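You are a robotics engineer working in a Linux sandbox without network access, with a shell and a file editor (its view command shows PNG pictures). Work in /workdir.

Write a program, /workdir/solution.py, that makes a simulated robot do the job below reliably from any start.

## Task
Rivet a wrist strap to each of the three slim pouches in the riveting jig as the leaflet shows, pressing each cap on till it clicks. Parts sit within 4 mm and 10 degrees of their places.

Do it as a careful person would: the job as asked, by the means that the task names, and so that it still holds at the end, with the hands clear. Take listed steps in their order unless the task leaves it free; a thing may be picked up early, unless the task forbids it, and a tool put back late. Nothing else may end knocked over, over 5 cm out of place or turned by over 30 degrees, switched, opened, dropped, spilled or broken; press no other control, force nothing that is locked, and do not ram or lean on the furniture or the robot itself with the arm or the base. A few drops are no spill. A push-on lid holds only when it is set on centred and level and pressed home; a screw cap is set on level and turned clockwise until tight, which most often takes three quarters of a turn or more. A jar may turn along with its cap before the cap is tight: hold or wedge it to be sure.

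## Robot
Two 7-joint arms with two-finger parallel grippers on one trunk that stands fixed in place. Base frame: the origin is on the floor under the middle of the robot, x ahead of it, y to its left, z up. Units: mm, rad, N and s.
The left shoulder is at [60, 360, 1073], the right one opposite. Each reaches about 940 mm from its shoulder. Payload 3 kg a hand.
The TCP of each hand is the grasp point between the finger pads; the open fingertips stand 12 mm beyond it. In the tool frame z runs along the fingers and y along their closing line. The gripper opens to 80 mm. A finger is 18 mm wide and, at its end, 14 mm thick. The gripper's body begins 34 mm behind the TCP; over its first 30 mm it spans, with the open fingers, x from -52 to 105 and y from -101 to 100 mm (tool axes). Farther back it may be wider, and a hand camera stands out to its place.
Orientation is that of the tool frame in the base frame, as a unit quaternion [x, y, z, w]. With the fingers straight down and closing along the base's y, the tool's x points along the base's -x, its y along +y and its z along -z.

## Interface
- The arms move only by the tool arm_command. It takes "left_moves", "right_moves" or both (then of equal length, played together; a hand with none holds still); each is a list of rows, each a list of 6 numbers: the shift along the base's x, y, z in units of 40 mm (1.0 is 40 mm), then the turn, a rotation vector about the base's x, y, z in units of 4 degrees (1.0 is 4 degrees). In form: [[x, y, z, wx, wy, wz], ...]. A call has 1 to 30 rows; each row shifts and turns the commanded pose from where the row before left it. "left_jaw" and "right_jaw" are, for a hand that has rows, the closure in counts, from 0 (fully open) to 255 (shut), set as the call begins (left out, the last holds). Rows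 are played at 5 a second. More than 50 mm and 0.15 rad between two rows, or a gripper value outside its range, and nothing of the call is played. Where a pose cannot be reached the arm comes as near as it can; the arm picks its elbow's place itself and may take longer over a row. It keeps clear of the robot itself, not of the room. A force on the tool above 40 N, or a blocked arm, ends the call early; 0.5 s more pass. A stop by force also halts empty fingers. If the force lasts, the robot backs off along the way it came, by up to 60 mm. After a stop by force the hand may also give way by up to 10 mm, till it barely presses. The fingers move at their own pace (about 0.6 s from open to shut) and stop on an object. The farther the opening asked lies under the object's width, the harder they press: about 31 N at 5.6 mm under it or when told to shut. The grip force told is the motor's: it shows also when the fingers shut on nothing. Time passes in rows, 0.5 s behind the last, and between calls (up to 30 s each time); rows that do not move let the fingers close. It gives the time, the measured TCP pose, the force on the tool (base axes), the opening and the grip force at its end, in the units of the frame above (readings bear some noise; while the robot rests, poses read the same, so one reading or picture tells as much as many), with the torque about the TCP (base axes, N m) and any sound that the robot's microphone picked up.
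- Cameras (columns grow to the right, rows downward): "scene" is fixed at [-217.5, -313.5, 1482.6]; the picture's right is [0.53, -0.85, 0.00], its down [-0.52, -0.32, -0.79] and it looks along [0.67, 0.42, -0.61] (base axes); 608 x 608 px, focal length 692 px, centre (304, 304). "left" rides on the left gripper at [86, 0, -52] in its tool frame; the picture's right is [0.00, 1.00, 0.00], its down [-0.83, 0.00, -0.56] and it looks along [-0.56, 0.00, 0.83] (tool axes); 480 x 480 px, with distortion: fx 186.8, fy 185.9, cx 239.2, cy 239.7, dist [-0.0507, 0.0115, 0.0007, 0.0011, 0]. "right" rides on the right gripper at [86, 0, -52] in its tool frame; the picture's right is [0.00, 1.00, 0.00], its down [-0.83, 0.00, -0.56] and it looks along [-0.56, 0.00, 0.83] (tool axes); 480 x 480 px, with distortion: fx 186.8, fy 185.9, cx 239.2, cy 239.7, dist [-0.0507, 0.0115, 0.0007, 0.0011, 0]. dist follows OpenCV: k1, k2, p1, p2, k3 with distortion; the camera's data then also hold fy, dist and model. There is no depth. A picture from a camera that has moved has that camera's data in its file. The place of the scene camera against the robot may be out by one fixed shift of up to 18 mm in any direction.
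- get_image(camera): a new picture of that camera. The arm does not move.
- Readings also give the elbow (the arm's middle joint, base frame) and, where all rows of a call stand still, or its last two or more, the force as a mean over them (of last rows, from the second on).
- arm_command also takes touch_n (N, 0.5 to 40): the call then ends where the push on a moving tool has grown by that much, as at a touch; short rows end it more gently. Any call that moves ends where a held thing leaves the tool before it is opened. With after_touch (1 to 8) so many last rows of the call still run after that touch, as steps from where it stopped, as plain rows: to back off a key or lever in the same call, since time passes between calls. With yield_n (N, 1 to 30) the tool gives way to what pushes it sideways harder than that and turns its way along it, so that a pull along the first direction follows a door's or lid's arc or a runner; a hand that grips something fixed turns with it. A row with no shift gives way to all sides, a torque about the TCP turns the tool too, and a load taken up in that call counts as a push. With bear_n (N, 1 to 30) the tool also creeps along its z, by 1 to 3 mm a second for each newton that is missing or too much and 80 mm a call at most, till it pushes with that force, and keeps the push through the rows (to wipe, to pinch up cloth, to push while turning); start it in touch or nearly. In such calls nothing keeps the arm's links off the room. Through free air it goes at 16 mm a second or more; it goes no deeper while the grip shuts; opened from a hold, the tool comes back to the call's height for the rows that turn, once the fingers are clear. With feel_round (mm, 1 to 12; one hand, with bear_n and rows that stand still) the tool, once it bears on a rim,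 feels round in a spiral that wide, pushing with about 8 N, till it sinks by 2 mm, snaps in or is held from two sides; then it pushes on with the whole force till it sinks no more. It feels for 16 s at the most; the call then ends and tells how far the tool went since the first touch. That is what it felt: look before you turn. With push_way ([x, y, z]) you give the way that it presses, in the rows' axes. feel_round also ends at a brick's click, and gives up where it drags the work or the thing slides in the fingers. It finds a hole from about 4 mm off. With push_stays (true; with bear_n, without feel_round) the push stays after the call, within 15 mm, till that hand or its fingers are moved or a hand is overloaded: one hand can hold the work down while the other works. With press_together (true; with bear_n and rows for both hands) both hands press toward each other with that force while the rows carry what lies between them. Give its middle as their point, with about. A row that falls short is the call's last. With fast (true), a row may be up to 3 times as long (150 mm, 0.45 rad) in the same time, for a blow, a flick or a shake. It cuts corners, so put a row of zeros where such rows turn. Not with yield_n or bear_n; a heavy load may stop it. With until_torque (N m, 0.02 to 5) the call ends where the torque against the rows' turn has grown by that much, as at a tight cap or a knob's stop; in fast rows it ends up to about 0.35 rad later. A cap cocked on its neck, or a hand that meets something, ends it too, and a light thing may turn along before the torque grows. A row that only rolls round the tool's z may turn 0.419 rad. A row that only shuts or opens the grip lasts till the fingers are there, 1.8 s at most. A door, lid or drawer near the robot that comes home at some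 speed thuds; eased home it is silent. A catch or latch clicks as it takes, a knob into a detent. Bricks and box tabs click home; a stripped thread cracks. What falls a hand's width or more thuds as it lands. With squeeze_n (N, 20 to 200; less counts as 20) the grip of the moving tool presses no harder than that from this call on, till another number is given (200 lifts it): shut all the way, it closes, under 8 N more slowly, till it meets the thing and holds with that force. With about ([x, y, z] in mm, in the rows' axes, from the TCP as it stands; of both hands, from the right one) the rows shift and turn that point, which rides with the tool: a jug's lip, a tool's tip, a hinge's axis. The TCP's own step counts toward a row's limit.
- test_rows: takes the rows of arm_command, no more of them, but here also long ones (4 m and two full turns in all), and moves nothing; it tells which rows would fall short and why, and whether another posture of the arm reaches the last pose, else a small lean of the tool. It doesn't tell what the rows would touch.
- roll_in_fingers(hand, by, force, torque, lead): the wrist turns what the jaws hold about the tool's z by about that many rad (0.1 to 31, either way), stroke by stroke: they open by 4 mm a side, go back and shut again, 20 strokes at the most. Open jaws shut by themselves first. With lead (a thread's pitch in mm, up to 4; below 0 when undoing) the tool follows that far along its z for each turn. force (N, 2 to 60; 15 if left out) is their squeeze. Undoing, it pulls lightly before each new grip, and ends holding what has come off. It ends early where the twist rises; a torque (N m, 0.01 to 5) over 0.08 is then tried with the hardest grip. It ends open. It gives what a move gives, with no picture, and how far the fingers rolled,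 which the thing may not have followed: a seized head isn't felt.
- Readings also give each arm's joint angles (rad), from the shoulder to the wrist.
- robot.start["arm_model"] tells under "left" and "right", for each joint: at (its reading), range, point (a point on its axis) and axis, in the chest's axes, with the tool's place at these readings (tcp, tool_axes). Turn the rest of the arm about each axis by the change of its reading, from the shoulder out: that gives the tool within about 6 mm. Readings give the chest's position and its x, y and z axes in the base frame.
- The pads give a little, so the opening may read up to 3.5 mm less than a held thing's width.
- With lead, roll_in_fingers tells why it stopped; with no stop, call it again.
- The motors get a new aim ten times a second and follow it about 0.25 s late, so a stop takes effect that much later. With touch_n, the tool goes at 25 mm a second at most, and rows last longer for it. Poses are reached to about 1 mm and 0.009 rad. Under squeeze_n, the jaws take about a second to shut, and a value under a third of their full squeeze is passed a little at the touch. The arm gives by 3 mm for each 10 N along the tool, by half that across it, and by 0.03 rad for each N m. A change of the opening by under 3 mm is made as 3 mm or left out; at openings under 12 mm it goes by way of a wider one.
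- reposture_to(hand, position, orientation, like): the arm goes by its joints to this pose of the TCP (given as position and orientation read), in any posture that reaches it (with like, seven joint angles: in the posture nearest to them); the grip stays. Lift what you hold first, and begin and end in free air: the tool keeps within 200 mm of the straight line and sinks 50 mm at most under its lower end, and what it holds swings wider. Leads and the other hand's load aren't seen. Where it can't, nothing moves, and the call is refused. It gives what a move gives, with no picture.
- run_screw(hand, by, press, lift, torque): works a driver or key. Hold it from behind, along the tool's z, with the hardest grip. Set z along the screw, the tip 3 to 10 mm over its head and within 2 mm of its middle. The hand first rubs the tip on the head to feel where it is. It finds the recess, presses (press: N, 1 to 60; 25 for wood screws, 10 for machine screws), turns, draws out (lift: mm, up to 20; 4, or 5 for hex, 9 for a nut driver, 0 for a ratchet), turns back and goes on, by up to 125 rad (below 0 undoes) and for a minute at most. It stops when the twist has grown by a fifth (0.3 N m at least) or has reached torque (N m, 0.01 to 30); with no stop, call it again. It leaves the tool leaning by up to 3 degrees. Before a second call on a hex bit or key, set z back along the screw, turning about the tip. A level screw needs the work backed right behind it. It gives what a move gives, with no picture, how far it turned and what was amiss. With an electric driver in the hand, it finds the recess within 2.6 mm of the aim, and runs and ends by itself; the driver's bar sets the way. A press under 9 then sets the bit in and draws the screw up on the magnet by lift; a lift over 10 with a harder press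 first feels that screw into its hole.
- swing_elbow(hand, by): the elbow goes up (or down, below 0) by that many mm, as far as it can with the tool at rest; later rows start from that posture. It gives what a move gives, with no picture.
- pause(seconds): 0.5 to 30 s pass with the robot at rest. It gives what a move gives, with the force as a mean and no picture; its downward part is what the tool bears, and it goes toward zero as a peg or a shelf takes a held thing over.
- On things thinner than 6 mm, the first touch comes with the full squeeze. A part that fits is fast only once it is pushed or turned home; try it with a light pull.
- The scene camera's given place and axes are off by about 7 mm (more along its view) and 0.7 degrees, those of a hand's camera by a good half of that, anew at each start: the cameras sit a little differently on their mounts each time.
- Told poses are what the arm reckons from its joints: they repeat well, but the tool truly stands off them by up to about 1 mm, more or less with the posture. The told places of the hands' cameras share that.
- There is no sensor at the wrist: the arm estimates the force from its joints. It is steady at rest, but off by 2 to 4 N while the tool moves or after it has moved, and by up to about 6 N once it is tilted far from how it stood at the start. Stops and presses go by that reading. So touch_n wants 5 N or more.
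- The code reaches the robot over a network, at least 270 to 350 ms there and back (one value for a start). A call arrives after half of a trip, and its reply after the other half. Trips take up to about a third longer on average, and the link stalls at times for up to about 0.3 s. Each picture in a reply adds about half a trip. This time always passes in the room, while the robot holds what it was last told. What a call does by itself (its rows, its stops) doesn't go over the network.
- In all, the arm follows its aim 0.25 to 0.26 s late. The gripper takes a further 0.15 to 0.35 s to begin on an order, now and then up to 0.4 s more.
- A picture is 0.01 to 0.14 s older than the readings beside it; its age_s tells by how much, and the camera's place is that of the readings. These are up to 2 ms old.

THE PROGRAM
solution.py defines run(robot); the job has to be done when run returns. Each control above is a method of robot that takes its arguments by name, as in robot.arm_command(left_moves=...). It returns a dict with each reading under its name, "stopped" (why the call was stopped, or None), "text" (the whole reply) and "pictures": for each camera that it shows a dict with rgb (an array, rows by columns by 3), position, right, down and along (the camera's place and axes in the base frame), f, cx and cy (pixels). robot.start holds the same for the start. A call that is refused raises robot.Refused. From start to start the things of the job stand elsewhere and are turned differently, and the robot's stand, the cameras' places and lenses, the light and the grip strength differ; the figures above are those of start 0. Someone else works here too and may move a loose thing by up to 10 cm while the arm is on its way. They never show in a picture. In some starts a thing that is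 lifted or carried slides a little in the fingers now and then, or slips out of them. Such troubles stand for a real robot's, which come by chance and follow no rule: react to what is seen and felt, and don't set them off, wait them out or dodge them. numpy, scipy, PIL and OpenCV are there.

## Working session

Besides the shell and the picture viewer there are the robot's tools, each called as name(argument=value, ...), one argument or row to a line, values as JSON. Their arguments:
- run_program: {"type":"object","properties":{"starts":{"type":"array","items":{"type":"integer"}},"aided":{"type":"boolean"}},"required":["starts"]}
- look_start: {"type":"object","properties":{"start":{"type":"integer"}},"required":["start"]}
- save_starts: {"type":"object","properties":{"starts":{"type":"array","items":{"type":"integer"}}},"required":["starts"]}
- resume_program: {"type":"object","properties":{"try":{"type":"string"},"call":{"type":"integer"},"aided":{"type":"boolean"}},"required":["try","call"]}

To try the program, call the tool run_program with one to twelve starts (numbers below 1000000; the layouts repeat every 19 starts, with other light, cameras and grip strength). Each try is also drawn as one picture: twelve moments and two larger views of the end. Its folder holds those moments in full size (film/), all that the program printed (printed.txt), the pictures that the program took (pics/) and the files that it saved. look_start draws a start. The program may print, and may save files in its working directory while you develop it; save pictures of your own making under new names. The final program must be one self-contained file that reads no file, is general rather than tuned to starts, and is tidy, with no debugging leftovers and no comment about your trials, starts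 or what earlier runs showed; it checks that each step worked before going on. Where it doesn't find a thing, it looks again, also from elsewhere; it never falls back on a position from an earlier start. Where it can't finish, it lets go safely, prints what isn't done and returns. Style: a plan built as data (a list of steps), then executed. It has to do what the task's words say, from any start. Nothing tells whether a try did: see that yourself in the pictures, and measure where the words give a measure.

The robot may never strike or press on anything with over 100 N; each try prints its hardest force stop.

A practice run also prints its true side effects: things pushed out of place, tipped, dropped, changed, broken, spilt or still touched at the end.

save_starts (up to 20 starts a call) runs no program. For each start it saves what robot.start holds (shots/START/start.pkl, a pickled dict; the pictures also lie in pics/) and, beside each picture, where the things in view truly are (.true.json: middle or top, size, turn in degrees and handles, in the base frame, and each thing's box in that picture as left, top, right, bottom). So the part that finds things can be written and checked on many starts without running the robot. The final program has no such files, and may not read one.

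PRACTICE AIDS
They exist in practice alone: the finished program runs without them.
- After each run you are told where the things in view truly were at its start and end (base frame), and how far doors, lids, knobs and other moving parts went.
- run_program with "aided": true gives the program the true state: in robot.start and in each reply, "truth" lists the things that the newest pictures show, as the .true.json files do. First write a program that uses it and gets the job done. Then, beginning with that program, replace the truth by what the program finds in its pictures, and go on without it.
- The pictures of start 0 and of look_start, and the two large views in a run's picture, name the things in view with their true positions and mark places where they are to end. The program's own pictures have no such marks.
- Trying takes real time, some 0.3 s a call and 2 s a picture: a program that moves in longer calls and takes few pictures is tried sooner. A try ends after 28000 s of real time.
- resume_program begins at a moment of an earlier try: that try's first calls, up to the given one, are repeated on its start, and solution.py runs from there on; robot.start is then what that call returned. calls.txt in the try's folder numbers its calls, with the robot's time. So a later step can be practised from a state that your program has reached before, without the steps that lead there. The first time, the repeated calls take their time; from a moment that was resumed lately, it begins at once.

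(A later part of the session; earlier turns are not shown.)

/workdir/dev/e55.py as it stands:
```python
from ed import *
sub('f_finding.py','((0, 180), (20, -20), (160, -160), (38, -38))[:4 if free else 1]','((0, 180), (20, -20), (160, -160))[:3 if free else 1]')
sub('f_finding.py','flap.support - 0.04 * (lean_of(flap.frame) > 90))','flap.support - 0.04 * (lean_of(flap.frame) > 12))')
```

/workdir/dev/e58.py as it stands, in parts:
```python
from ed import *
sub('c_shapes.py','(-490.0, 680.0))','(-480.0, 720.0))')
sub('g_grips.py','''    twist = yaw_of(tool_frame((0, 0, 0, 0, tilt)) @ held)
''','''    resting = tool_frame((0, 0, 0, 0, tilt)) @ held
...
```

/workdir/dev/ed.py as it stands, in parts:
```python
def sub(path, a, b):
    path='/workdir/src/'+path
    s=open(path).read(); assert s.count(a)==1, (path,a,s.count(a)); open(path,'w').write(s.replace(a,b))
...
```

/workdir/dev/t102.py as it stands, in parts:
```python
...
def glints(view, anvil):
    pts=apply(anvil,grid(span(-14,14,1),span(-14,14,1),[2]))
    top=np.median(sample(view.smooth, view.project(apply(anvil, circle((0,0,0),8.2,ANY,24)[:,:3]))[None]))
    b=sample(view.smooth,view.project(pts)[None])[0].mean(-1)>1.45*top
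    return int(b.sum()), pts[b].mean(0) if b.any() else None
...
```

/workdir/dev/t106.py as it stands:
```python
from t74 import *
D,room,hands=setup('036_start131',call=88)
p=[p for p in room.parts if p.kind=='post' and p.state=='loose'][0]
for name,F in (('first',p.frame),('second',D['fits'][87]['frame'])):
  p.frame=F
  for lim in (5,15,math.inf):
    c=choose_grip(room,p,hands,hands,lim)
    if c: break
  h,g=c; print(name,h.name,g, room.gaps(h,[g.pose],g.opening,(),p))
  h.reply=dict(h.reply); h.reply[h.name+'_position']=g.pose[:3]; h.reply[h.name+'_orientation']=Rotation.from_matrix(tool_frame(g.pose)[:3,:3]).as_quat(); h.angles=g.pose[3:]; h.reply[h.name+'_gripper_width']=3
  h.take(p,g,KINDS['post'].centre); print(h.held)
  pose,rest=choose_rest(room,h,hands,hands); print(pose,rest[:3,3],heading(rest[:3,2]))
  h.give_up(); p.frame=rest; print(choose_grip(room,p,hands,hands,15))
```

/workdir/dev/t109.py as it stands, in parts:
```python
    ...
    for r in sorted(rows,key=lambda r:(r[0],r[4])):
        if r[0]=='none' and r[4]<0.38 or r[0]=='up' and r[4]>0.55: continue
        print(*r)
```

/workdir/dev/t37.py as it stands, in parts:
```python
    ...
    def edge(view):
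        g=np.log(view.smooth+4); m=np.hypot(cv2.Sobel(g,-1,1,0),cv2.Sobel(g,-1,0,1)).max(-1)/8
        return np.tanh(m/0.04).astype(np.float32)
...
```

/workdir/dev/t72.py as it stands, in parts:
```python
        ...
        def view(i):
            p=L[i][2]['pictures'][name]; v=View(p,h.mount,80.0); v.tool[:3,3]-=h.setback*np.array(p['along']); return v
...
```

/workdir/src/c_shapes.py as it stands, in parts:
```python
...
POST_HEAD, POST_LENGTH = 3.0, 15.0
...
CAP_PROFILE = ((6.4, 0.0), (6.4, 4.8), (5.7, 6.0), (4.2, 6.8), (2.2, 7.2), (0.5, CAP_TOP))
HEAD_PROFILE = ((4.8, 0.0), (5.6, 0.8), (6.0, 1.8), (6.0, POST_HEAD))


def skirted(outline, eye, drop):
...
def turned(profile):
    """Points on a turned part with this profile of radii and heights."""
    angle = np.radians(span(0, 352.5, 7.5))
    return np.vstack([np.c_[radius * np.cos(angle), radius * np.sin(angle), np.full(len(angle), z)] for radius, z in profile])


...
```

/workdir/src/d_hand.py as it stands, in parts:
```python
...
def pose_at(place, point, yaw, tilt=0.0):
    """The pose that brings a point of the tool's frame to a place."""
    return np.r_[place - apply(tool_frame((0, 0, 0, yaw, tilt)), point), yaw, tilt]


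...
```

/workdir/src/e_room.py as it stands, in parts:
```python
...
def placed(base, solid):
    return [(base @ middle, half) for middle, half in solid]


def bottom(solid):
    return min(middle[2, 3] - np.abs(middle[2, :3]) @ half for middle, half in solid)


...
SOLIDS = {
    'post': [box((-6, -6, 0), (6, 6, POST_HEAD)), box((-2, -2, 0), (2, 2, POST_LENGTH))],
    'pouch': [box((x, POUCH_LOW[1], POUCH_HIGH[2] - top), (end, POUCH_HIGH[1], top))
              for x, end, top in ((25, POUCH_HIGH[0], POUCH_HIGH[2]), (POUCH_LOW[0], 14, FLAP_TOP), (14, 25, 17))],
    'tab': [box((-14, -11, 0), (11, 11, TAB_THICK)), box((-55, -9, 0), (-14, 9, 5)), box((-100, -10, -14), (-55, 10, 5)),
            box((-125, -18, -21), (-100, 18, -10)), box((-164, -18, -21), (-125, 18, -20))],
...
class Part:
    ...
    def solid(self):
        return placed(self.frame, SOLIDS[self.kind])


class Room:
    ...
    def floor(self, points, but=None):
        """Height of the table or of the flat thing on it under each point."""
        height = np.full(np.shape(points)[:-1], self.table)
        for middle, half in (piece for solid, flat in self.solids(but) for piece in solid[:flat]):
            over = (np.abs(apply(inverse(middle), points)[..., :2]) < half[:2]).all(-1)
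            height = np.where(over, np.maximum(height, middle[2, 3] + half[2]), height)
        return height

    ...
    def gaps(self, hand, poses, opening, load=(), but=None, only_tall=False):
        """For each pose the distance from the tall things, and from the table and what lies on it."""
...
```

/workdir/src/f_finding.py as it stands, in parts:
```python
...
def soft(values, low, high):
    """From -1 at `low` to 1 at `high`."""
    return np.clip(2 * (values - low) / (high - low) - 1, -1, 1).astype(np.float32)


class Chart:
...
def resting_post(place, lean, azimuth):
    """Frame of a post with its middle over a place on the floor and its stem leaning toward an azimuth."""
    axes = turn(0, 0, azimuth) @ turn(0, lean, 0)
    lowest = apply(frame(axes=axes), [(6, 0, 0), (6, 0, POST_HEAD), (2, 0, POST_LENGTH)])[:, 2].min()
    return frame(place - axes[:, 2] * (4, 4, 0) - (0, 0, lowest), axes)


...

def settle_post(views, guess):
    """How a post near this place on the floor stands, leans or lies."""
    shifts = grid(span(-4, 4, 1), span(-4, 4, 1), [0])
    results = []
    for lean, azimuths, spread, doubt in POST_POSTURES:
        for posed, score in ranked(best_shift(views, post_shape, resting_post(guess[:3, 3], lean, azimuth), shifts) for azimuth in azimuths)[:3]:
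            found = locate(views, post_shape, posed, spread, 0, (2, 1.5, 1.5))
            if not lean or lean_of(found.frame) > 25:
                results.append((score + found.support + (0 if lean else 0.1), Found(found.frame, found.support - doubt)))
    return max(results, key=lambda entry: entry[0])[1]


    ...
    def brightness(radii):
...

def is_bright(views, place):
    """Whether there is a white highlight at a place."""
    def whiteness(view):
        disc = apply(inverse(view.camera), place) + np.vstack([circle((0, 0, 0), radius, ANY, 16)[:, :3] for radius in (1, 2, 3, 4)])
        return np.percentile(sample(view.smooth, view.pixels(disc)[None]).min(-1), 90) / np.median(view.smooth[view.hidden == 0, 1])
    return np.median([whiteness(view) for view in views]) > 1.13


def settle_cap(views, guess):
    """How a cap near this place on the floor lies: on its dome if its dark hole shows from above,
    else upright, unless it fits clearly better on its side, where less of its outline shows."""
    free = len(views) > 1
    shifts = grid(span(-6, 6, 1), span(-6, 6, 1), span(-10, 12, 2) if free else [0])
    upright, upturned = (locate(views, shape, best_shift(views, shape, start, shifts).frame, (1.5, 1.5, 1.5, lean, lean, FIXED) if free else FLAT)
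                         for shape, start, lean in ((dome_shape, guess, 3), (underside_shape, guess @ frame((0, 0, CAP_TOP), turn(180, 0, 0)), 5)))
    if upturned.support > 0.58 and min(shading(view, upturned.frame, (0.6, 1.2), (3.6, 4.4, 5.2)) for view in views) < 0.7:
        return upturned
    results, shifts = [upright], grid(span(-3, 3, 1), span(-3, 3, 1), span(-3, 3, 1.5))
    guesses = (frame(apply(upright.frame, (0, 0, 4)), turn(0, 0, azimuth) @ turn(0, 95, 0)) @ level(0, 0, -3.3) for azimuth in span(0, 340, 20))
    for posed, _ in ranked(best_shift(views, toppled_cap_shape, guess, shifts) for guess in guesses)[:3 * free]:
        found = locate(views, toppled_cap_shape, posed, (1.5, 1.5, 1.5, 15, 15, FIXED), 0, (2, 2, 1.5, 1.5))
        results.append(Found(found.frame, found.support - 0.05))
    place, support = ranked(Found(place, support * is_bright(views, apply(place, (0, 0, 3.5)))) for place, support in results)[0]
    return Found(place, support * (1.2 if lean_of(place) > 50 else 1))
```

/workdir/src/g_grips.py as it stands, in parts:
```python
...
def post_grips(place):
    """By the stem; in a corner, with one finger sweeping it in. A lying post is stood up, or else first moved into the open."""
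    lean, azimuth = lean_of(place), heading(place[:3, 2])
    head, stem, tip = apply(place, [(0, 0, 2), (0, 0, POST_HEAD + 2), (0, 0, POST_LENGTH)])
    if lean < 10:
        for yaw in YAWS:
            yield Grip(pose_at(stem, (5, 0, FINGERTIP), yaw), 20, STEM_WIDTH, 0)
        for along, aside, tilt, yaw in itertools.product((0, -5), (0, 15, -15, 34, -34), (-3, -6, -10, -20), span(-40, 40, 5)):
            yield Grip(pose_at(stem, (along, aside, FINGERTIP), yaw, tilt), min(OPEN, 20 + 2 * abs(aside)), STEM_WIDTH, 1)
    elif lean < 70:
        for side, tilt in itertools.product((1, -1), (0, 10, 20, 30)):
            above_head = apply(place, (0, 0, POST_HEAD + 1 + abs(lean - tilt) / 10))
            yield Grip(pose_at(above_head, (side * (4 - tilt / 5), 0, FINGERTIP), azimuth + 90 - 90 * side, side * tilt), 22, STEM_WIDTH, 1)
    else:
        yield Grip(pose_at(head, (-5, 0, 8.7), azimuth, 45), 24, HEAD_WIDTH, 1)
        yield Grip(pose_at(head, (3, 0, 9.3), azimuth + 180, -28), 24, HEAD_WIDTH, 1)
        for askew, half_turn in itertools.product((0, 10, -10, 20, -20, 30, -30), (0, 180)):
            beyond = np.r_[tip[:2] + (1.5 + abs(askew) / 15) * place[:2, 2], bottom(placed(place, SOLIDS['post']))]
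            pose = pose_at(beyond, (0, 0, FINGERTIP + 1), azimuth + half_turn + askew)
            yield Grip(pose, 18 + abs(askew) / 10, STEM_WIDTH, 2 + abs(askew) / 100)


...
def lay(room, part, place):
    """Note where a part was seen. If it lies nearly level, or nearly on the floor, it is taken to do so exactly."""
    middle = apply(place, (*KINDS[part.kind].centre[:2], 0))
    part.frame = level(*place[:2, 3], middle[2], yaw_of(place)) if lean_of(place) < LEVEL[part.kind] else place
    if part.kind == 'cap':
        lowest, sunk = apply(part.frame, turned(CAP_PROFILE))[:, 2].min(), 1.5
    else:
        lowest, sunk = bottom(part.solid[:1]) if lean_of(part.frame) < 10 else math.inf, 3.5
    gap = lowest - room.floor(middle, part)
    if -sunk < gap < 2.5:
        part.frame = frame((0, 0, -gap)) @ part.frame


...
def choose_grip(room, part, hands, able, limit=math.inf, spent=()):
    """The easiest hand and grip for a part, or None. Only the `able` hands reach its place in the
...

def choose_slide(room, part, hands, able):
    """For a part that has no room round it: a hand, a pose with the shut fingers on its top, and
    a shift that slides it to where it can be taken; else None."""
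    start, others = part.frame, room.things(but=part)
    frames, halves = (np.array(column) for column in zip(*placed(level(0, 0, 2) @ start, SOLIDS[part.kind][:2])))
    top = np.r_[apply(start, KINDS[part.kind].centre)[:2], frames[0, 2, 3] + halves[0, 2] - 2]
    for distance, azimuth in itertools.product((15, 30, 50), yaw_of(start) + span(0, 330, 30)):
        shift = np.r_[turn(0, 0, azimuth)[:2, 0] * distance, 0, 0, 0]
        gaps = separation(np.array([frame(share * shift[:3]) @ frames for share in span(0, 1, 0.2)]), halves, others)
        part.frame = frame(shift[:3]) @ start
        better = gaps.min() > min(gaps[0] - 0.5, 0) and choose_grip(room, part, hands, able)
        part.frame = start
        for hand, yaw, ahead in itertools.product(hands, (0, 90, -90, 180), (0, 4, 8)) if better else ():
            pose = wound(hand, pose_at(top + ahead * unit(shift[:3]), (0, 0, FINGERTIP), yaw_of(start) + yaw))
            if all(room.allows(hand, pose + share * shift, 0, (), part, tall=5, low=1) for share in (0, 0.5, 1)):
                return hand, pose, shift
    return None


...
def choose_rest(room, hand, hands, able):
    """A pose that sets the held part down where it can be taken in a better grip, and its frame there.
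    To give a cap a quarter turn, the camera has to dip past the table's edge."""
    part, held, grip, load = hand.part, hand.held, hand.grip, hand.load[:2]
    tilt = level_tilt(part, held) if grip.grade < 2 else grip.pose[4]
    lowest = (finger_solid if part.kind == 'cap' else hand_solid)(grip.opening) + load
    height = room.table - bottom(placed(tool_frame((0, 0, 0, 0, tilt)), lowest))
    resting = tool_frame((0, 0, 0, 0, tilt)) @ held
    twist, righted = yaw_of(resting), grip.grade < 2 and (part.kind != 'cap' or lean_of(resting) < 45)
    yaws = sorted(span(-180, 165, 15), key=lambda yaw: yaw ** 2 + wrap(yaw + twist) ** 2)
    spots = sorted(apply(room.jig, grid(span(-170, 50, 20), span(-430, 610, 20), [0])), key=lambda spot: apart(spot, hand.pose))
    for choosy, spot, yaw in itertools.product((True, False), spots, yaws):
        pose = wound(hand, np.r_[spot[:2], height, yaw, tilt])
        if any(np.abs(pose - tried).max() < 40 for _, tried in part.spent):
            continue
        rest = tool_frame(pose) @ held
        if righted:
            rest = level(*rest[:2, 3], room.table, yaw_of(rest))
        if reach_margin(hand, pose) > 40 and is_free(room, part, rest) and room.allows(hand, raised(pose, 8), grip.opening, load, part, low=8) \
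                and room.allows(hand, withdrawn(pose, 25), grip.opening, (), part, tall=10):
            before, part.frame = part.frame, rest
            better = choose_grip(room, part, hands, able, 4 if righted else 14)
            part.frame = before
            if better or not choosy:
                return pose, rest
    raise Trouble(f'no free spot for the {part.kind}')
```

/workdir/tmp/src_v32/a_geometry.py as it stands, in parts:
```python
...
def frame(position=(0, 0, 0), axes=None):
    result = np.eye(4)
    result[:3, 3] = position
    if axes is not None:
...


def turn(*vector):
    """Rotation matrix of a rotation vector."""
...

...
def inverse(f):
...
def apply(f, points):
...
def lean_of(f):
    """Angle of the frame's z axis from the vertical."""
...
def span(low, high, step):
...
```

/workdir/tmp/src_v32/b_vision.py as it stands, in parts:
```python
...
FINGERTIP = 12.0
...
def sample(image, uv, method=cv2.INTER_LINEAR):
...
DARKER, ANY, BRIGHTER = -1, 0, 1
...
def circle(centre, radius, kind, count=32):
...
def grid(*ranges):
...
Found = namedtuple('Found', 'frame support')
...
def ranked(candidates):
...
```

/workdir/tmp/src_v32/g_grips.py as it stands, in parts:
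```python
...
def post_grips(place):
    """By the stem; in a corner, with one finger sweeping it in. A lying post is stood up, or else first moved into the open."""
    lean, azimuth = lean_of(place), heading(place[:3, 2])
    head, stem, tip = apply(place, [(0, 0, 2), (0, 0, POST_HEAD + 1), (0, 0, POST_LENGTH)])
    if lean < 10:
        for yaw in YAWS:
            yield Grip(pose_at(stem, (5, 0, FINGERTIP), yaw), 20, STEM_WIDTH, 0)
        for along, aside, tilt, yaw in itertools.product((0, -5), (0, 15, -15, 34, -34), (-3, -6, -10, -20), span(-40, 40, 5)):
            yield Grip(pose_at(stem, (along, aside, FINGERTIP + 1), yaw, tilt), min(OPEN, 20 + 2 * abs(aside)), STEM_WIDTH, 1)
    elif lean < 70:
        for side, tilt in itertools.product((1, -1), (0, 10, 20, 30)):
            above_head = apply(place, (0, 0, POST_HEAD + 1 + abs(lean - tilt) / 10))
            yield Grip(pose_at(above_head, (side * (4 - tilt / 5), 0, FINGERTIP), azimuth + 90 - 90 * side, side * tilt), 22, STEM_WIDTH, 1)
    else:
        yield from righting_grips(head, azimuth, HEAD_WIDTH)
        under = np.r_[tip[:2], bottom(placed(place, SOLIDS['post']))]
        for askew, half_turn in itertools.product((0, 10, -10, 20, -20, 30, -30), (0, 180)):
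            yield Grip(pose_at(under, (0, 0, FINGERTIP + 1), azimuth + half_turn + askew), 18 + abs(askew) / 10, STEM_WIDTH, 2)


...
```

```bash
cd /workdir/dev && python - <<'EOF'
from ed import *
sub('g_grips.py', """        for askew, half_turn in itertools.product((0, 10, -10, 20, -20, 30, -30), (0, 180)):
            beyond = np.r_[tip[:2] + (1.5 + abs(askew) / 15) * place[:2, 2], bottom(placed(place, SOLIDS['post']))]
            pose = pose_at(beyond, (0, 0, FINGERTIP + 1), azimuth + half_turn + askew)
""", """        under = np.r_[tip[:2], bottom(placed(place, SOLIDS['post']))]
        for askew, half_turn in itertools.product((0, 10, -10, 20, -20, 30, -30), (0, 180)):
            pose = pose_at(under, (0, 0, FINGERTIP + 1), azimuth + half_turn + askew)
""")
sub('g_grips.py', """    if part.kind == 'cap':
        lowest, sunk = apply(part.frame, turned(CAP_PROFILE))[:, 2].min(), 1.5
    else:
        lowest, sunk = bottom(part.solid[:1]) if lean_of(part.frame) < 10 else math.inf, 3.5
    gap = lowest - room.floor(middle, part)
    if -sunk < gap < 2.5:
""", """    if part.kind in PROFILES:
        lowest = apply(part.frame, turned(PROFILES[part.kind]))[:, 2].min()
    else:
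        lowest = bottom(part.solid[:1]) if lean_of(part.frame) < 10 else math.inf
    gap = lowest - room.floor(middle, part)
    if (-1.5 if part.kind == 'cap' else -3.5) < gap < 2.5:
""")
sub('c_shapes.py', "(6.0, 1.8), (6.0, POST_HEAD))\n", "(6.0, 1.8), (6.0, POST_HEAD))\nPROFILES = {'post': (*HEAD_PROFILE, (2.0, POST_LENGTH)), 'cap': CAP_PROFILE}\n")
sub('f_finding.py', "apply(frame(axes=axes), [(6, 0, 0), (6, 0, POST_HEAD), (2, 0, POST_LENGTH)])[:, 2].min()", "apply(frame(axes=axes), turned(PROFILES['post']))[:, 2].min()")
sub('g_grips.py', """            before, part.frame = part.frame, rest
            better = choose_grip(room, part, hands, able, 4 if righted else 14)
            part.frame = before
            if better or not choosy:
                return pose, rest
""", """            rolled = [frame(rest[:3, 3], turn(0, 0, swing) @ rest[:3, :3]) for swing in swings]
            if not choosy or all(has_grip(room, part, place, hands, able, 4 if righted else 14) for place in rolled):
                return pose, rest
""")
sub('g_grips.py', """    yaws = sorted(span(-180, 165, 15), key""", """    swings = (0, 35, -35) if part.kind == 'post' and not righted else (0,)
    yaws = sorted(span(-180, 165, 15), key""")
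sub('g_grips.py', """    To give a cap a quarter turn, the camera has to dip past the table's edge.\"\"\"""", """    A lying post may roll a little. To give a cap a quarter turn, the camera has to dip past the table's edge.\"\"\"""")
sub('g_grips.py', """def choose_slide(room""", """def has_grip(room, part, place, hands, able, limit=math.inf):
    \"\"\"Whether a part could be taken if it lay at this place.\"\"\"
    before, part.frame = part.frame, place
    choice = choose_grip(room, part, hands, able, limit)
    part.frame = before
    return choice is not None


def choose_slide(room""")
sub('g_grips.py', """        part.frame = frame(shift[:3]) @ start
        better = gaps.min() > min(gaps[0] - 0.5, 0) and choose_grip(room, part, hands, able)
        part.frame = start
""", """        better = gaps.min() > min(gaps[0] - 0.5, 0) and has_grip(room, part, frame(shift[:3]) @ start, hands, able)
""")
a=open('/workdir/src/f_finding.py').read()
i=a.index('def is_bright'); j=a.index('def settle_cap')
a=a[:i]+a[j:]
a=a.replace('''def settle_post(views, guess):
    """How a post near this place on the floor stands, leans or lies."""
    shifts = grid(span(-4, 4, 1), span(-4, 4, 1), [0])
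''','''def highlight(views, place, radius, rank):
    """How white the brightest spots round a place are, against the pictures' usual brightness."""
    def whiteness(view):
        pixels = view.pixels(apply(inverse(view.camera), place) + disc)
        return np.percentile(sample(view.smooth, pixels[None]).min(-1), rank) / np.median(view.smooth[view.hidden == 0, 1])

    disc = np.vstack([circle((0, 0, 0), ring, ANY, 4 * radius)[:, :3] for ring in span(1, radius, 1)])
    return np.median([whiteness(view) for view in views])


def settle_post(views, guess):
    """How a post near this place on the floor stands, leans or lies. Unless it stands, its head glints."""
    shifts = grid(span(-6, 6, 1), span(-6, 6, 1), [0])
''')
a=a.replace('''    return max(results, key=lambda entry: entry[0])[1]
''','''    place, support = max(results, key=lambda entry: entry[0])[1]
    glint = soft(highlight(views, apply(place, (0, 0, 4)), 8, 97), 1.0, 1.25) * (lean_of(place) > 25)
    return Found(place, support + 0.15 * glint)
''')
a=a.replace('''    place, support = ranked(Found(place, support * is_bright(views, apply(place, (0, 0, 3.5)))) for place, support in results)[0]
''','''    place, support = ranked(Found(place, support * (highlight(views, apply(place, (0, 0, 3.5)), 4, 90) > 1.13)) for place, support in results)[0]
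''')
open('/workdir/src/f_finding.py','w').write(a)
EOF
grep -n "is_bright" ../src/*.py; sed -i "s/if r\[0\]=='none' and r\[4\]<0.38 or r\[0\]=='up' and r\[4\]>0.55: continue/if r[0]=='none' and r[4]<0.42 or r[0]!='none' and r[4]>0.6 and r[6]<2 and (r[5]>70)==(r[0]=='lying'): continue/" t109.py; time python t109.py; python t106.py | grep -v "^ *\["
```

```text
lean 034_start4 92 3 0.55 0 0.9 [1.49 1.74 1.67] [-45.  -0.  21.]
lean 034_start4 104 3 0.6 0 0.9 [1.39 1.77 1.64] [-45.  -0.  21.]
lying 037_start131 191 3 0.39 42 3.7 [1.44 1.12 1.23] [ -96. -192.    5.]
lying 037_start131 113 3 0.48 40 4.0 [1.47 1.43 1.26] [ -99. -196.    4.]
lying 037_start131 127 3 0.49 41 4.3 [1.48 1.24 1.22] [ -99. -196.    5.]
none 037_start55 116 2 0.44 109 -1 [0.91 1.28] [105. 156.   5.]
none 037_start131 139 2 0.45 109 -1 [0.63 0.85] [102. 152.   5.]
none 037_start36 109 3 0.45 0 -1 [0.99 0.85 0.81] [-46. -95.  21.]
none 037_start93 125 3 0.46 0 -1 [0.9  0.7  0.71] [-46. -95.  21.]
none 032_start92 800 3 0.48 0 -1 [2.25 2.2  1.32] [ -48. -258.   13.]
none 032_start92 216 1 0.49 34 -1 [0.88] [108. -79.  17.]
none 032_start92 736 3 0.5 36 -1 [2.35 2.2  1.31] [ -44. -256.   13.]
none 034_start2 167 3 0.5 0 -1 [0.96 1.26 0.93] [ 75. 338.   4.]
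up 034_start10 106 3 0.55 0 1.2 [0.87 0.86 0.92] [-149.   10.    4.]
up 032_start108 50 3 0.57 0 1.0 [1.03 1.02 1.02] [-170.  -19.    4.]
up 034_start10 52 3 0.58 0 1.6 [0.8  1.05 0.95] [-151. -392.    4.]
up 034_start2 222 3 0.59 0 1.4 [1.01 1.18 1.33] [-156.   11.    4.]
up 032_start86 68 1 0.65 0 13.3 [0.88] [ 156. -326.    4.]
up 032_start86 119 1 0.78 0 12.3 [1.] [ 154. -326.    4.]
first right Grip(pose=array([565.35, -30.92, 753.12,  57.14,   0.  ]), opening=21.0, width=3.4, grade=2.3) (array([11.79]), array([0.84]))
(<lib.Hand object at 0x7fdb89c4a3c0>, Grip(pose=array([418.33, -30.73, 756.12,  45.  ,  45.  ]), opening=24, width=11.0, grade=1))
second right Grip(pose=array([444.2 , -20.51, 752.83, 129.1 ,   0.  ]), opening=18.0, width=3.4, grade=2.0) (array([100.14]), array([0.55]))
(<lib.Hand object at 0x7fdb89c4a3c0>, Grip(pose=array([435.4 , -21.15, 756.09,  15.  , -28.  ]), opening=24, width=11.0, grade=1))
real	1m56.790s
user	1m48.446s
sys	0m0.897s
```

```bash
cd /workdir && ls && ls src dev | head -100 && wc -l src/*.py && cat dev/mk.sh dev/final.py
```

```text
__pycache__
dev
pics
runs
shots
solution.py
src
start0
tmp
dev:
base.py
cal4.pkl
caps.py
cl.py
data.py
dl.py
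dv.py
dv2.py
e1.py
e2.py
e3.py
e30.py
e31.py
e32.py
e33.py
e4.py
e40.py
e41.py
e50.py
e51.py
e52.py
e53.py
e54.py
e55.py
e56.py
e57.py
e58.py
ed.py
ed24.py
ed25.py
ed26.py
ed27.py
ex.py
final.py
flip.py
full.py
geo.py
inject.py
lay.py
lib.py
mk.sh
mkcaps.py
mkcaps2.py
mkdrops.py
mkres.py
mkset.py
nt.sh
ov.py
posts.py
rec.py
resume.py
s1.py
s2.py
sv.py
t1.py
t10.py
t100.py
t101.py
t102.py
t103.py
t104.py
t105.py
t106.py
t107.py
t108.py
t109.py
t11.py
t110.py
t12.py
t13.py
t14.py
t15.py
t16.py
t17.py
t18.py
t19.py
t2.py
t20.py
t21.py
t22.py
t23.py
t24.py
t25.py
t26.py
t27.py
t28.py
t29.py
t3.py
t30.py
t31.py
t32.py
t33.py
t34.py
t35.py
t36.py
t37.py
t38.py
t39.py
t4.py
    92 src/a_geometry.py
   269 src/b_vision.py
   183 src/c_shapes.py
   185 src/d_hand.py
   247 src/e_room.py
   317 src/f_finding.py
   221 src/g_grips.py
   515 src/h_job.py
    55 src/y_plan.py
  2084 total
#!/bin/bash
cd /workdir; cat src/[a-y]_*.py dev/rec.py "$@" > solution.py; python -m py_compile solution.py && wc -l solution.py
import glob, re, py_compile
text = ''.join(open(p).read() for p in sorted(glob.glob('/workdir/src/[a-y]_*.py')))
text = re.sub(r'\n *note\(.*\)(?=\n)', '', text)
text = text.replace("        except Trouble as trouble:\n            return []", "        except Trouble:\n            return []")
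text = text.replace("""        height = hand.pose[2] - inverse(hand.held)[2, 3] - place[2]
        return height
""", """        return hand.pose[2] - inverse(hand.held)[2, 3] - place[2]
""")
text = re.sub(r'\n{2,}(# -{64})', r'\n\n\n\1', text).rstrip('\n') + '\n'
assert 'note(' not in text
open('/workdir/solution.py', 'w').write(text)
py_compile.compile('/workdir/solution.py', doraise=True)
print(len(text.splitlines()), 'lines')
```

```bash
cd /workdir && cat src/f_finding.py
```

```text
# ---------------------------------------------------------------- finding things

STEEL_TINT = (-0.01, -0.055)


def tints(view):
    """Logarithms of red and blue against green, with the gripper's grey body as neutral."""
    logs = np.log(view.smooth + 4)
    tint = np.dstack([logs[..., 0] - logs[..., 1], logs[..., 2] - logs[..., 1]])
    return tint - np.median(tint[-25:].reshape(-1, 2), axis=0)


def redness(view):
    """How much redder than the green table top each pixel is."""
    red = tints(view)[..., 0]
    return red - np.percentile(red[view.hidden == 0], 15)


def darkness(view, width):
    """Logarithm of how much darker each pixel is than what surrounds things of this many pixels."""
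    green = np.log(cv2.GaussianBlur(view.rgb[..., 1], (0, 0), 1.0) + 4)
    return cv2.morphologyEx(green, cv2.MORPH_BLACKHAT, np.ones((width, width), np.uint8))


def lightness(view):
    """Logarithm of each pixel's brightness against the picture's usual one."""
    logs = np.log(view.smooth[..., 1] + 4)
    return soft(logs - np.median(logs[view.hidden == 0]), -1, 1)


def pouch_colour(view):
    """Dark, and neither as green as the table nor as brown as the jig."""
    return np.min([soft(darkness(view, 121), 0.2, 0.6), soft(redness(view), 0.03, 0.1), soft(tints(view)[..., 1], -0.065, 0.015)], axis=0)


def shine(view):
    """How much each pixel looks like steel: grey without being dark, or a small glint; more so at an edge."""
    grey = soft(np.linalg.norm(tints(view) - STEEL_TINT, axis=-1), 0.12, 0.04)
    logs = np.log(view.smooth + 4)
    glint = logs[..., 1] - np.log(cv2.medianBlur(view.smooth[..., 1].astype(np.uint8), 21) + 4.0)
    edge = np.hypot(cv2.Sobel(logs, -1, 1, 0), cv2.Sobel(logs, -1, 0, 1)).max(-1)
    return np.minimum(np.maximum(grey, soft(glint, 0.1, 0.4)), soft(darkness(view, 41), 0.75, 0.45)) + np.tanh(edge / 0.32)


def gleam(view):
    """How much a white highlight close by stands out."""
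    white = cv2.GaussianBlur(view.rgb.min(-1), (0, 0), 1.0)
    around = np.maximum(cv2.medianBlur(white.astype(np.uint8), 21), np.median(white[view.hidden == 0]))
    return soft(cv2.dilate(np.log((white + 4) / (around + 4.0)), np.ones((7, 7), np.uint8)), 0.05, 0.5)


def soft(values, low, high):
    """From -1 at `low` to 1 at `high`."""
    return np.clip(2 * (values - low) / (high - low) - 1, -1, 1).astype(np.float32)


class Chart:
    """A level grid of cells, onto which pictures are laid as if seen from straight above."""

    def __init__(self, base, xs, ys, z, cell):
        self.cell = cell
        xs, ys = np.arange(*xs, cell), np.arange(*ys, cell)
        self.points = apply(base, np.stack([*np.meshgrid(xs, ys, indexing='ij'), np.full((len(xs), len(ys)), z)], -1))
        self.yaw = yaw_of(base)

    def lay(self, view, image, jig=None):
        """The image's value at each cell, and how finely the picture shows the cell (0: not at all)."""
        seen = apply(inverse(view.camera), self.points)
        uv = view.pixels(seen)
        shown = view.shows(uv) & (np.hypot(seen[..., 0], seen[..., 1]) < 2 * seen[..., 2])
        if jig is not None:
            shown &= ~behind_leaflet(view.camera[:3, 3], self.points, jig)
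        reach = np.linalg.norm(seen, axis=-1)
        return sample(image, uv), shown * (view.camera[2, 3] - self.points[..., 2]) * (200 / reach) ** 3 / 200

    def merge(self, views, feature, jig=None, doubt=1e-3, unseen=0):
        laid = [self.lay(view, feature(view), jig) for view in views] + [(np.full(self.points.shape[:2], unseen), doubt)]
        return (sum(value * weight for value, weight in laid) / sum(weight for _, weight in laid)).astype(np.float32)

    def kernel(self, patches, yaw):
        """Patches are (low corner, high corner, value); later ones cover earlier ones."""
        half = int(max(np.hypot(*np.abs([low, high]).max(0)) for low, high, _ in patches) / self.cell) + 1
        steps = np.arange(-half, half + 1) * self.cell
        local = np.stack(np.meshgrid(steps, steps, indexing='ij'), -1) @ turn(0, 0, yaw)[:2, :2]
        kernel = np.zeros(local.shape[:2], np.float32)
        for low, high, value in patches:
            kernel[((local >= low) & (local <= high)).all(-1)] = value
        for sign in (1, -1):
            kernel[kernel * sign > 0] /= 2 * max(abs(kernel[kernel * sign > 0].sum()), 1)
        return kernel

    def match(self, values, patches, yaws):
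        """For each cell the best agreement (up to 1) with a pattern centred there, and its yaw."""
        stack = np.stack([cv2.filter2D(values, -1, self.kernel(patches, yaw), borderType=cv2.BORDER_CONSTANT) for yaw in yaws])
        return stack.max(0), np.asarray(yaws)[stack.argmax(0)]

    def peaks(self, score, least, spacing, yaws=None):
        """The best places in falling order."""
        score, found = score.copy(), []
        while score.max() > least and len(found) < 12:
            cell = np.unravel_index(score.argmax(), score.shape)
            place = self.points[cell]
            found.append(Found(level(*place, self.yaw + (0 if yaws is None else yaws[cell])), float(score[cell])))
            score[np.linalg.norm(self.points - place, axis=-1) < spacing] = -np.inf
        return found


def behind_leaflet(eye, points, jig):
    local = inverse(jig @ LEAFLET)
    eye, points = apply(local, eye), apply(local, points)
    share = eye[0] / np.minimum(eye[0] - points[..., 0], -1e-6)
    crossing = eye[1] + share * (points[..., 1] - eye[1])
    return (points[..., 0] > -5) & (np.minimum(np.abs(crossing), np.abs(points[..., 1]) - 3) < LEAFLET_HALF + 5)


def spot_jig(view):
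    chart = Chart(np.eye(4), (150, 1000), (-550, 850), TABLE_ABOUT + PLATE[2], 3.0)
    x, y, _ = PLATE
    patches = [((-x - 25, -y - 15), (x - 10, y + 15), -1), ((-x, -y), (x, y), 1)]
    score, yaws = chart.match(chart.merge([view], lambda v: soft(redness(v), 0.05, 0.17)), patches, span(-15, 15, 3))
    return [Found(found.frame @ level(0, 0, -PLATE[2]), found.support) for found in chart.peaks(score, 0.55, 200, yaws)]


def locate_board(views, jig):
    """The frame of the board that holds the tabs and caps, or None."""
    chart = Chart(jig, (-300, 300), (-650, -100), BOARD[2], 2.5)
    x, y, _ = BOARD
    patches = [((-x - 12, -y - 12), (x + 12, y + 12), -1), ((-x, -y), (x, y), 1)]
    patches += [((TAB_X - 12, row - 9), (TAB_X + 9, row + 9), -1) for row in BOARD_ROWS]
    values = chart.merge(views, lambda v: soft(redness(v), 0.12, 0.24), jig)
    score, yaws = chart.match(values, patches, span(-60, 60, 3))
    for top, _ in chart.peaks(score, 0.5, 200, yaws):
        return locate(views, board_shape, top @ level(0, 0, -BOARD[2]), (3, 3, FIXED, FIXED, FIXED, 2), 0, (5, 4, 3, 2, 1.5)).frame
    return None


def spot_bars(views, room, height, half_width, gap=0):
    """Frames under the middles of dark things as long as a pouch; which end has the flap is left open."""
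    chart = Chart(room.jig, *TABLE_TOP, height, 2.5)
    half = np.array([(POUCH_HIGH[0] - POUCH_LOW[0]) / 2 - gap, half_width])
    patches = [(-half - gap - 10, half + gap + 10, -1), (-half - gap, half + gap, 0), (-half, half, 1)]
    score, yaws = chart.match(chart.merge(views, pouch_colour, room.jig, unseen=-0.5), patches, span(-90, 86, 4))
    return [Found(found.frame @ level(0, 0, -height), found.support) for found in chart.peaks(score, 0.45, 45, yaws)]


def new_to(room, views):
    """The views with the known pouches and the tabs left out."""
    known = [piece for part in room.parts if part.kind in ('pouch', 'tab') for piece in part.solid]
    return [view.without(known) for view in views]


def spot_pouches(views, room):
    """Those that lie beside a known pouch show best without it, those that lie on it only with it."""
    spots = [spot_bars(these, room, 16, (POUCH_HIGH[1] - POUCH_LOW[1]) / 2) for these in (new_to(room, views), views)]
    return ranked(spots[0] + [b for b in spots[1] if all(apart(a.frame[:3, 3], b.frame[:3, 3]) > 10 for a in spots[0])])


def spot_standing(views, room):
    """Pouches that stand on a long edge."""
    return spot_bars(new_to(room, views), room, 35, 8, 14)


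def tabs_near(view, views, base, reach):
    """Tabs whose bright stud on its dark band shows in one picture within reach of a frame; all the pictures give their height."""
    def rear_shape(eye):
        outline = lying_tab_shape(eye)
        return outline[outline[:, 0] < -12]

    chart = Chart(base, (-reach - 50, reach + 50), (-reach - 50, reach + 50), 0, 1.5)
    patches = [((x - half, -2.6), (x + half, 2.6), sign) for x, half, sign in ((0, 2.6, 1), (-9.5, 3.5, -1), (9.5, 3.5, -1), (42.5, 3.5, -1))]
    score, yaws = chart.match(chart.merge([view], lightness), patches, span(0, 350, 10))
    score[np.linalg.norm(chart.points - base[:3, 3], axis=-1) > reach] = 0
    for stud, _ in chart.peaks(score, 0.25, 14, yaws)[:3]:
        ray = stud[:3, 3] - view.camera[:3, 3]
        near_views = best_views(views, stud[:3, 3], 3) or [view]
        for pitch in (0, 14, -14):
            guesses = (stud @ level(0, 0, 0, yaw + end) @ frame(axes=turn(0, pitch, 0)) @ level(-TAB_STUD, 0, -5.3)
                       for yaw in span(-15, 15, 3) for end in (0, 180))
            guess = ranked(best_shift(near_views, rear_shape, guess, span(-18, 30, 2)[:, None] * ray / ray[2]) for guess in guesses)[0]
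            found = locate(near_views, lying_tab_shape, guess.frame, (1.5, 1.5, 3, 8, 8, 3), 0, (4, 3, 2, 1.5, 1.5))
            yield Found(found.frame, found.support - 0.03 * (pitch != 0))


def spot_tabs(views, room):
    """Frames at the studs of tabs that are not known yet."""
    known = [piece for part in room.parts if part.kind != 'pouch' for piece in part.solid[:2]]
    spots = []
    for found in ranked(found for view in views for found in tabs_near(view.without(known), views, level(*view.camera[:2, 3], room.table + 20), 180)):
        stud = level(*apply(found.frame, (TAB_STUD, 0, 0)))
        if found.support > 0.25 and all(apart(stud[:3, 3], spot.frame[:3, 3]) > 12 for spot in spots):
            spots.append(Found(stud, found.support))
    return spots


def spot_steel(views, room, feature=shine):
    """Places where something small and steely lies that is not a known thing."""
    chart = Chart(room.jig, (-215, 225), TABLE_TOP[1], 0.0, 1.5)
    chart.points[..., 2] = room.floor(chart.points) + 4
    views = [view.without(room.fixtures()) for view in views]
    values = chart.merge(views, feature, room.jig, 0.02, -1)
    middle = chart.match(values, [((-4.6, -4.6), (4.6, 4.6), 1)], [0])[0]
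    around = np.sort([chart.match(values, [((8.5, -4), (14, 4), 1)], [yaw])[0] for yaw in span(0, 330, 30)], axis=0)
    return [Found(found.frame @ level(0, 0, -4), found.support) for found in chart.peaks(middle - around[-3:].mean(0), 0.2, 14)]


def spot_posts(views, room):
    """Also in the anvils, where one may have fallen."""
    anvils = [room.anvil(station) for station in range(len(ANVIL_YS))]
    filled = [anvil for anvil in anvils if {cup_is_empty(view, anvil) for view in best_views(views, anvil[:3, 3], 3)} == {False}]
    return [Found(anvil @ level(0, 0, CUP_FLOOR - ANVIL_TOP), 1.0) for anvil in filled] + spot_steel(views, room)


def spot_caps(views, room):
    return spot_steel(views, room, lambda view: 0.5 * shine(view) + 1.5 * gleam(view))


# Standing, leaning and lying: the lean, the azimuths to try, the fit's spread, and how much less to trust it.
POST_POSTURES = ((0, [0], FLAT, 0),
                 (40, span(0, 340, 20), (1.5, 1.5, 1.5, 10, 10, FIXED), 0.08),
                 (109, span(0, 345, 15), (0.5, 1.5, 1.5, 10, FIXED, FIXED), 0))


def resting_post(place, lean, azimuth):
    """Frame of a post with its middle over a place on the floor and its stem leaning toward an azimuth."""
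    axes = turn(0, 0, azimuth) @ turn(0, lean, 0)
    lowest = apply(frame(axes=axes), turned(PROFILES['post']))[:, 2].min()
    return frame(place - axes[:, 2] * (4, 4, 0) - (0, 0, lowest), axes)


def best_views(views, place, count):
    """The views that show a place from nearest by."""
    ring = place + 9 * circle((0, 0, 0.5), 1, ANY, 6)[:, :3]
    clear = [view for view in views if view.shows(view.project(ring)).all() and apply(inverse(view.camera), place)[2] > 20]
    return sorted(clear, key=lambda view: np.linalg.norm(view.camera[:3, 3] - place))[:count]


def highlight(views, place, radius, rank):
    """How white the brightest spots round a place are, against the pictures' usual brightness."""
    def whiteness(view):
        pixels = view.pixels(apply(inverse(view.camera), place) + disc)
        return np.percentile(sample(view.smooth, pixels[None]).min(-1), rank) / np.median(view.smooth[view.hidden == 0, 1])

    disc = np.vstack([circle((0, 0, 0), ring, ANY, 4 * radius)[:, :3] for ring in span(1, radius, 1)])
    return np.median([whiteness(view) for view in views])


def settle_post(views, guess):
    """How a post near this place on the floor stands, leans or lies. Unless it stands, its head glints."""
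    shifts = grid(span(-6, 6, 1), span(-6, 6, 1), [0])
    results = []
    for lean, azimuths, spread, doubt in POST_POSTURES:
        for posed, score in ranked(best_shift(views, post_shape, resting_post(guess[:3, 3], lean, azimuth), shifts) for azimuth in azimuths)[:3]:
            found = locate(views, post_shape, posed, spread, 0, (2, 1.5, 1.5))
            if not lean or lean_of(found.frame) > 25:
                results.append((score + found.support + (0 if lean else 0.1), Found(found.frame, found.support - doubt)))
    place, support = max(results, key=lambda entry: entry[0])[1]
    glint = soft(highlight(views, apply(place, (0, 0, 4)), 8, 97), 1.0, 1.25) * (lean_of(place) > 25)
    return Found(place, support + 0.15 * glint)


def shading(view, place, inner, outer):
    """The brightness on some circles round a place, as a share of that on others."""
    def brightness(radii):
        points = np.vstack([circle((0, 0, 0), radius, ANY, 16)[:, :3] for radius in radii])
        return np.median(sample(view.smooth, view.project(apply(place, points))[None]))
    return brightness(inner) / max(brightness(outer), 1)


def cup_is_empty(view, anvil):
    """An empty cup is darker than the anvil's top round it; a post's head is not."""
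    return shading(view, anvil, (3.2, 4.0, 4.8), (7.5, 8.8)) < 0.83


def settle_pouch(views, guess):
    """How a pouch lies whose middle is near this frame: on its back or its face, flat or aslant.
    Its height and lean take two pictures."""
    def settle(start, reach):
        shifts = grid(span(-reach, reach, 1.5), span(-reach, reach, 1.5), span(-12, 2.75 * reach, 3) if free else [0])
        start = best_shift(views, pouch_shape, start, shifts).frame
        whole = locate(views, pouch_shape, start, (3, 3, 3, 3, 4, 4) if free else FLAT_TURNING, 0, (5, 4, 3, 2, 1.5, 1.5))
        flap = locate(views, flap_shape, whole.frame, (0.5, 0.5, FIXED, FIXED, FIXED, 0.5), 0, (1.5,))
        return Found(flap.frame, flap.support - 0.04 * (lean_of(flap.frame) > 12))

    free, centre, results = len(views) > 1, np.array([*POUCH_MIDDLE, POUCH_HIGH[2] / 2]), []
    for rolls in ((0, 180), (20, -20), (160, -160))[:3 if free else 1]:
        results += [settle(guess @ level(0, 0, centre[2], yaw) @ frame(axes=turn(roll, 0, 0)) @ frame(-centre), 12)
                    for roll in rolls for yaw in (0, 180)]
        if ranked(results)[0].support < 0.7:
            results.append(settle(ranked(results)[0].frame, 6))
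        if ranked(results)[0].support >= 0.7:
            break
    return ranked(results)[0]


def settle_tab(views, guess):
    """How a tab lies whose stud is near this frame."""
    return ranked([Found(guess, 0.0), *(found for view in views for found in tabs_near(view, views, guess @ level(0, 0, 5), 20))])[0]


def settle_cap(views, guess):
    """How a cap near this place on the floor lies: on its dome if its dark hole shows from above,
    else upright, unless it fits clearly better on its side, where less of its outline shows."""
    free = len(views) > 1
    shifts = grid(span(-6, 6, 1), span(-6, 6, 1), span(-10, 12, 2) if free else [0])
    upright, upturned = (locate(views, shape, best_shift(views, shape, start, shifts).frame, (1.5, 1.5, 1.5, lean, lean, FIXED) if free else FLAT)
                         for shape, start, lean in ((dome_shape, guess, 3), (underside_shape, guess @ frame((0, 0, CAP_TOP), turn(180, 0, 0)), 5)))
    if upturned.support > 0.58 and min(shading(view, upturned.frame, (0.6, 1.2), (3.6, 4.4, 5.2)) for view in views) < 0.7:
        return upturned
    results, shifts = [upright], grid(span(-3, 3, 1), span(-3, 3, 1), span(-3, 3, 1.5))
    guesses = (frame(apply(upright.frame, (0, 0, 4)), turn(0, 0, azimuth) @ turn(0, 95, 0)) @ level(0, 0, -3.3) for azimuth in span(0, 340, 20))
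    for posed, _ in ranked(best_shift(views, toppled_cap_shape, guess, shifts) for guess in guesses)[:3 * free]:
        found = locate(views, toppled_cap_shape, posed, (1.5, 1.5, 1.5, 15, 15, FIXED), 0, (2, 2, 1.5, 1.5))
        results.append(Found(found.frame, found.support - 0.05))
    place, support = ranked(Found(place, support * (highlight(views, apply(place, (0, 0, 3.5)), 4, 90) > 1.13)) for place, support in results)[0]
    return Found(place, support * (1.2 if lean_of(place) > 50 else 1))
```

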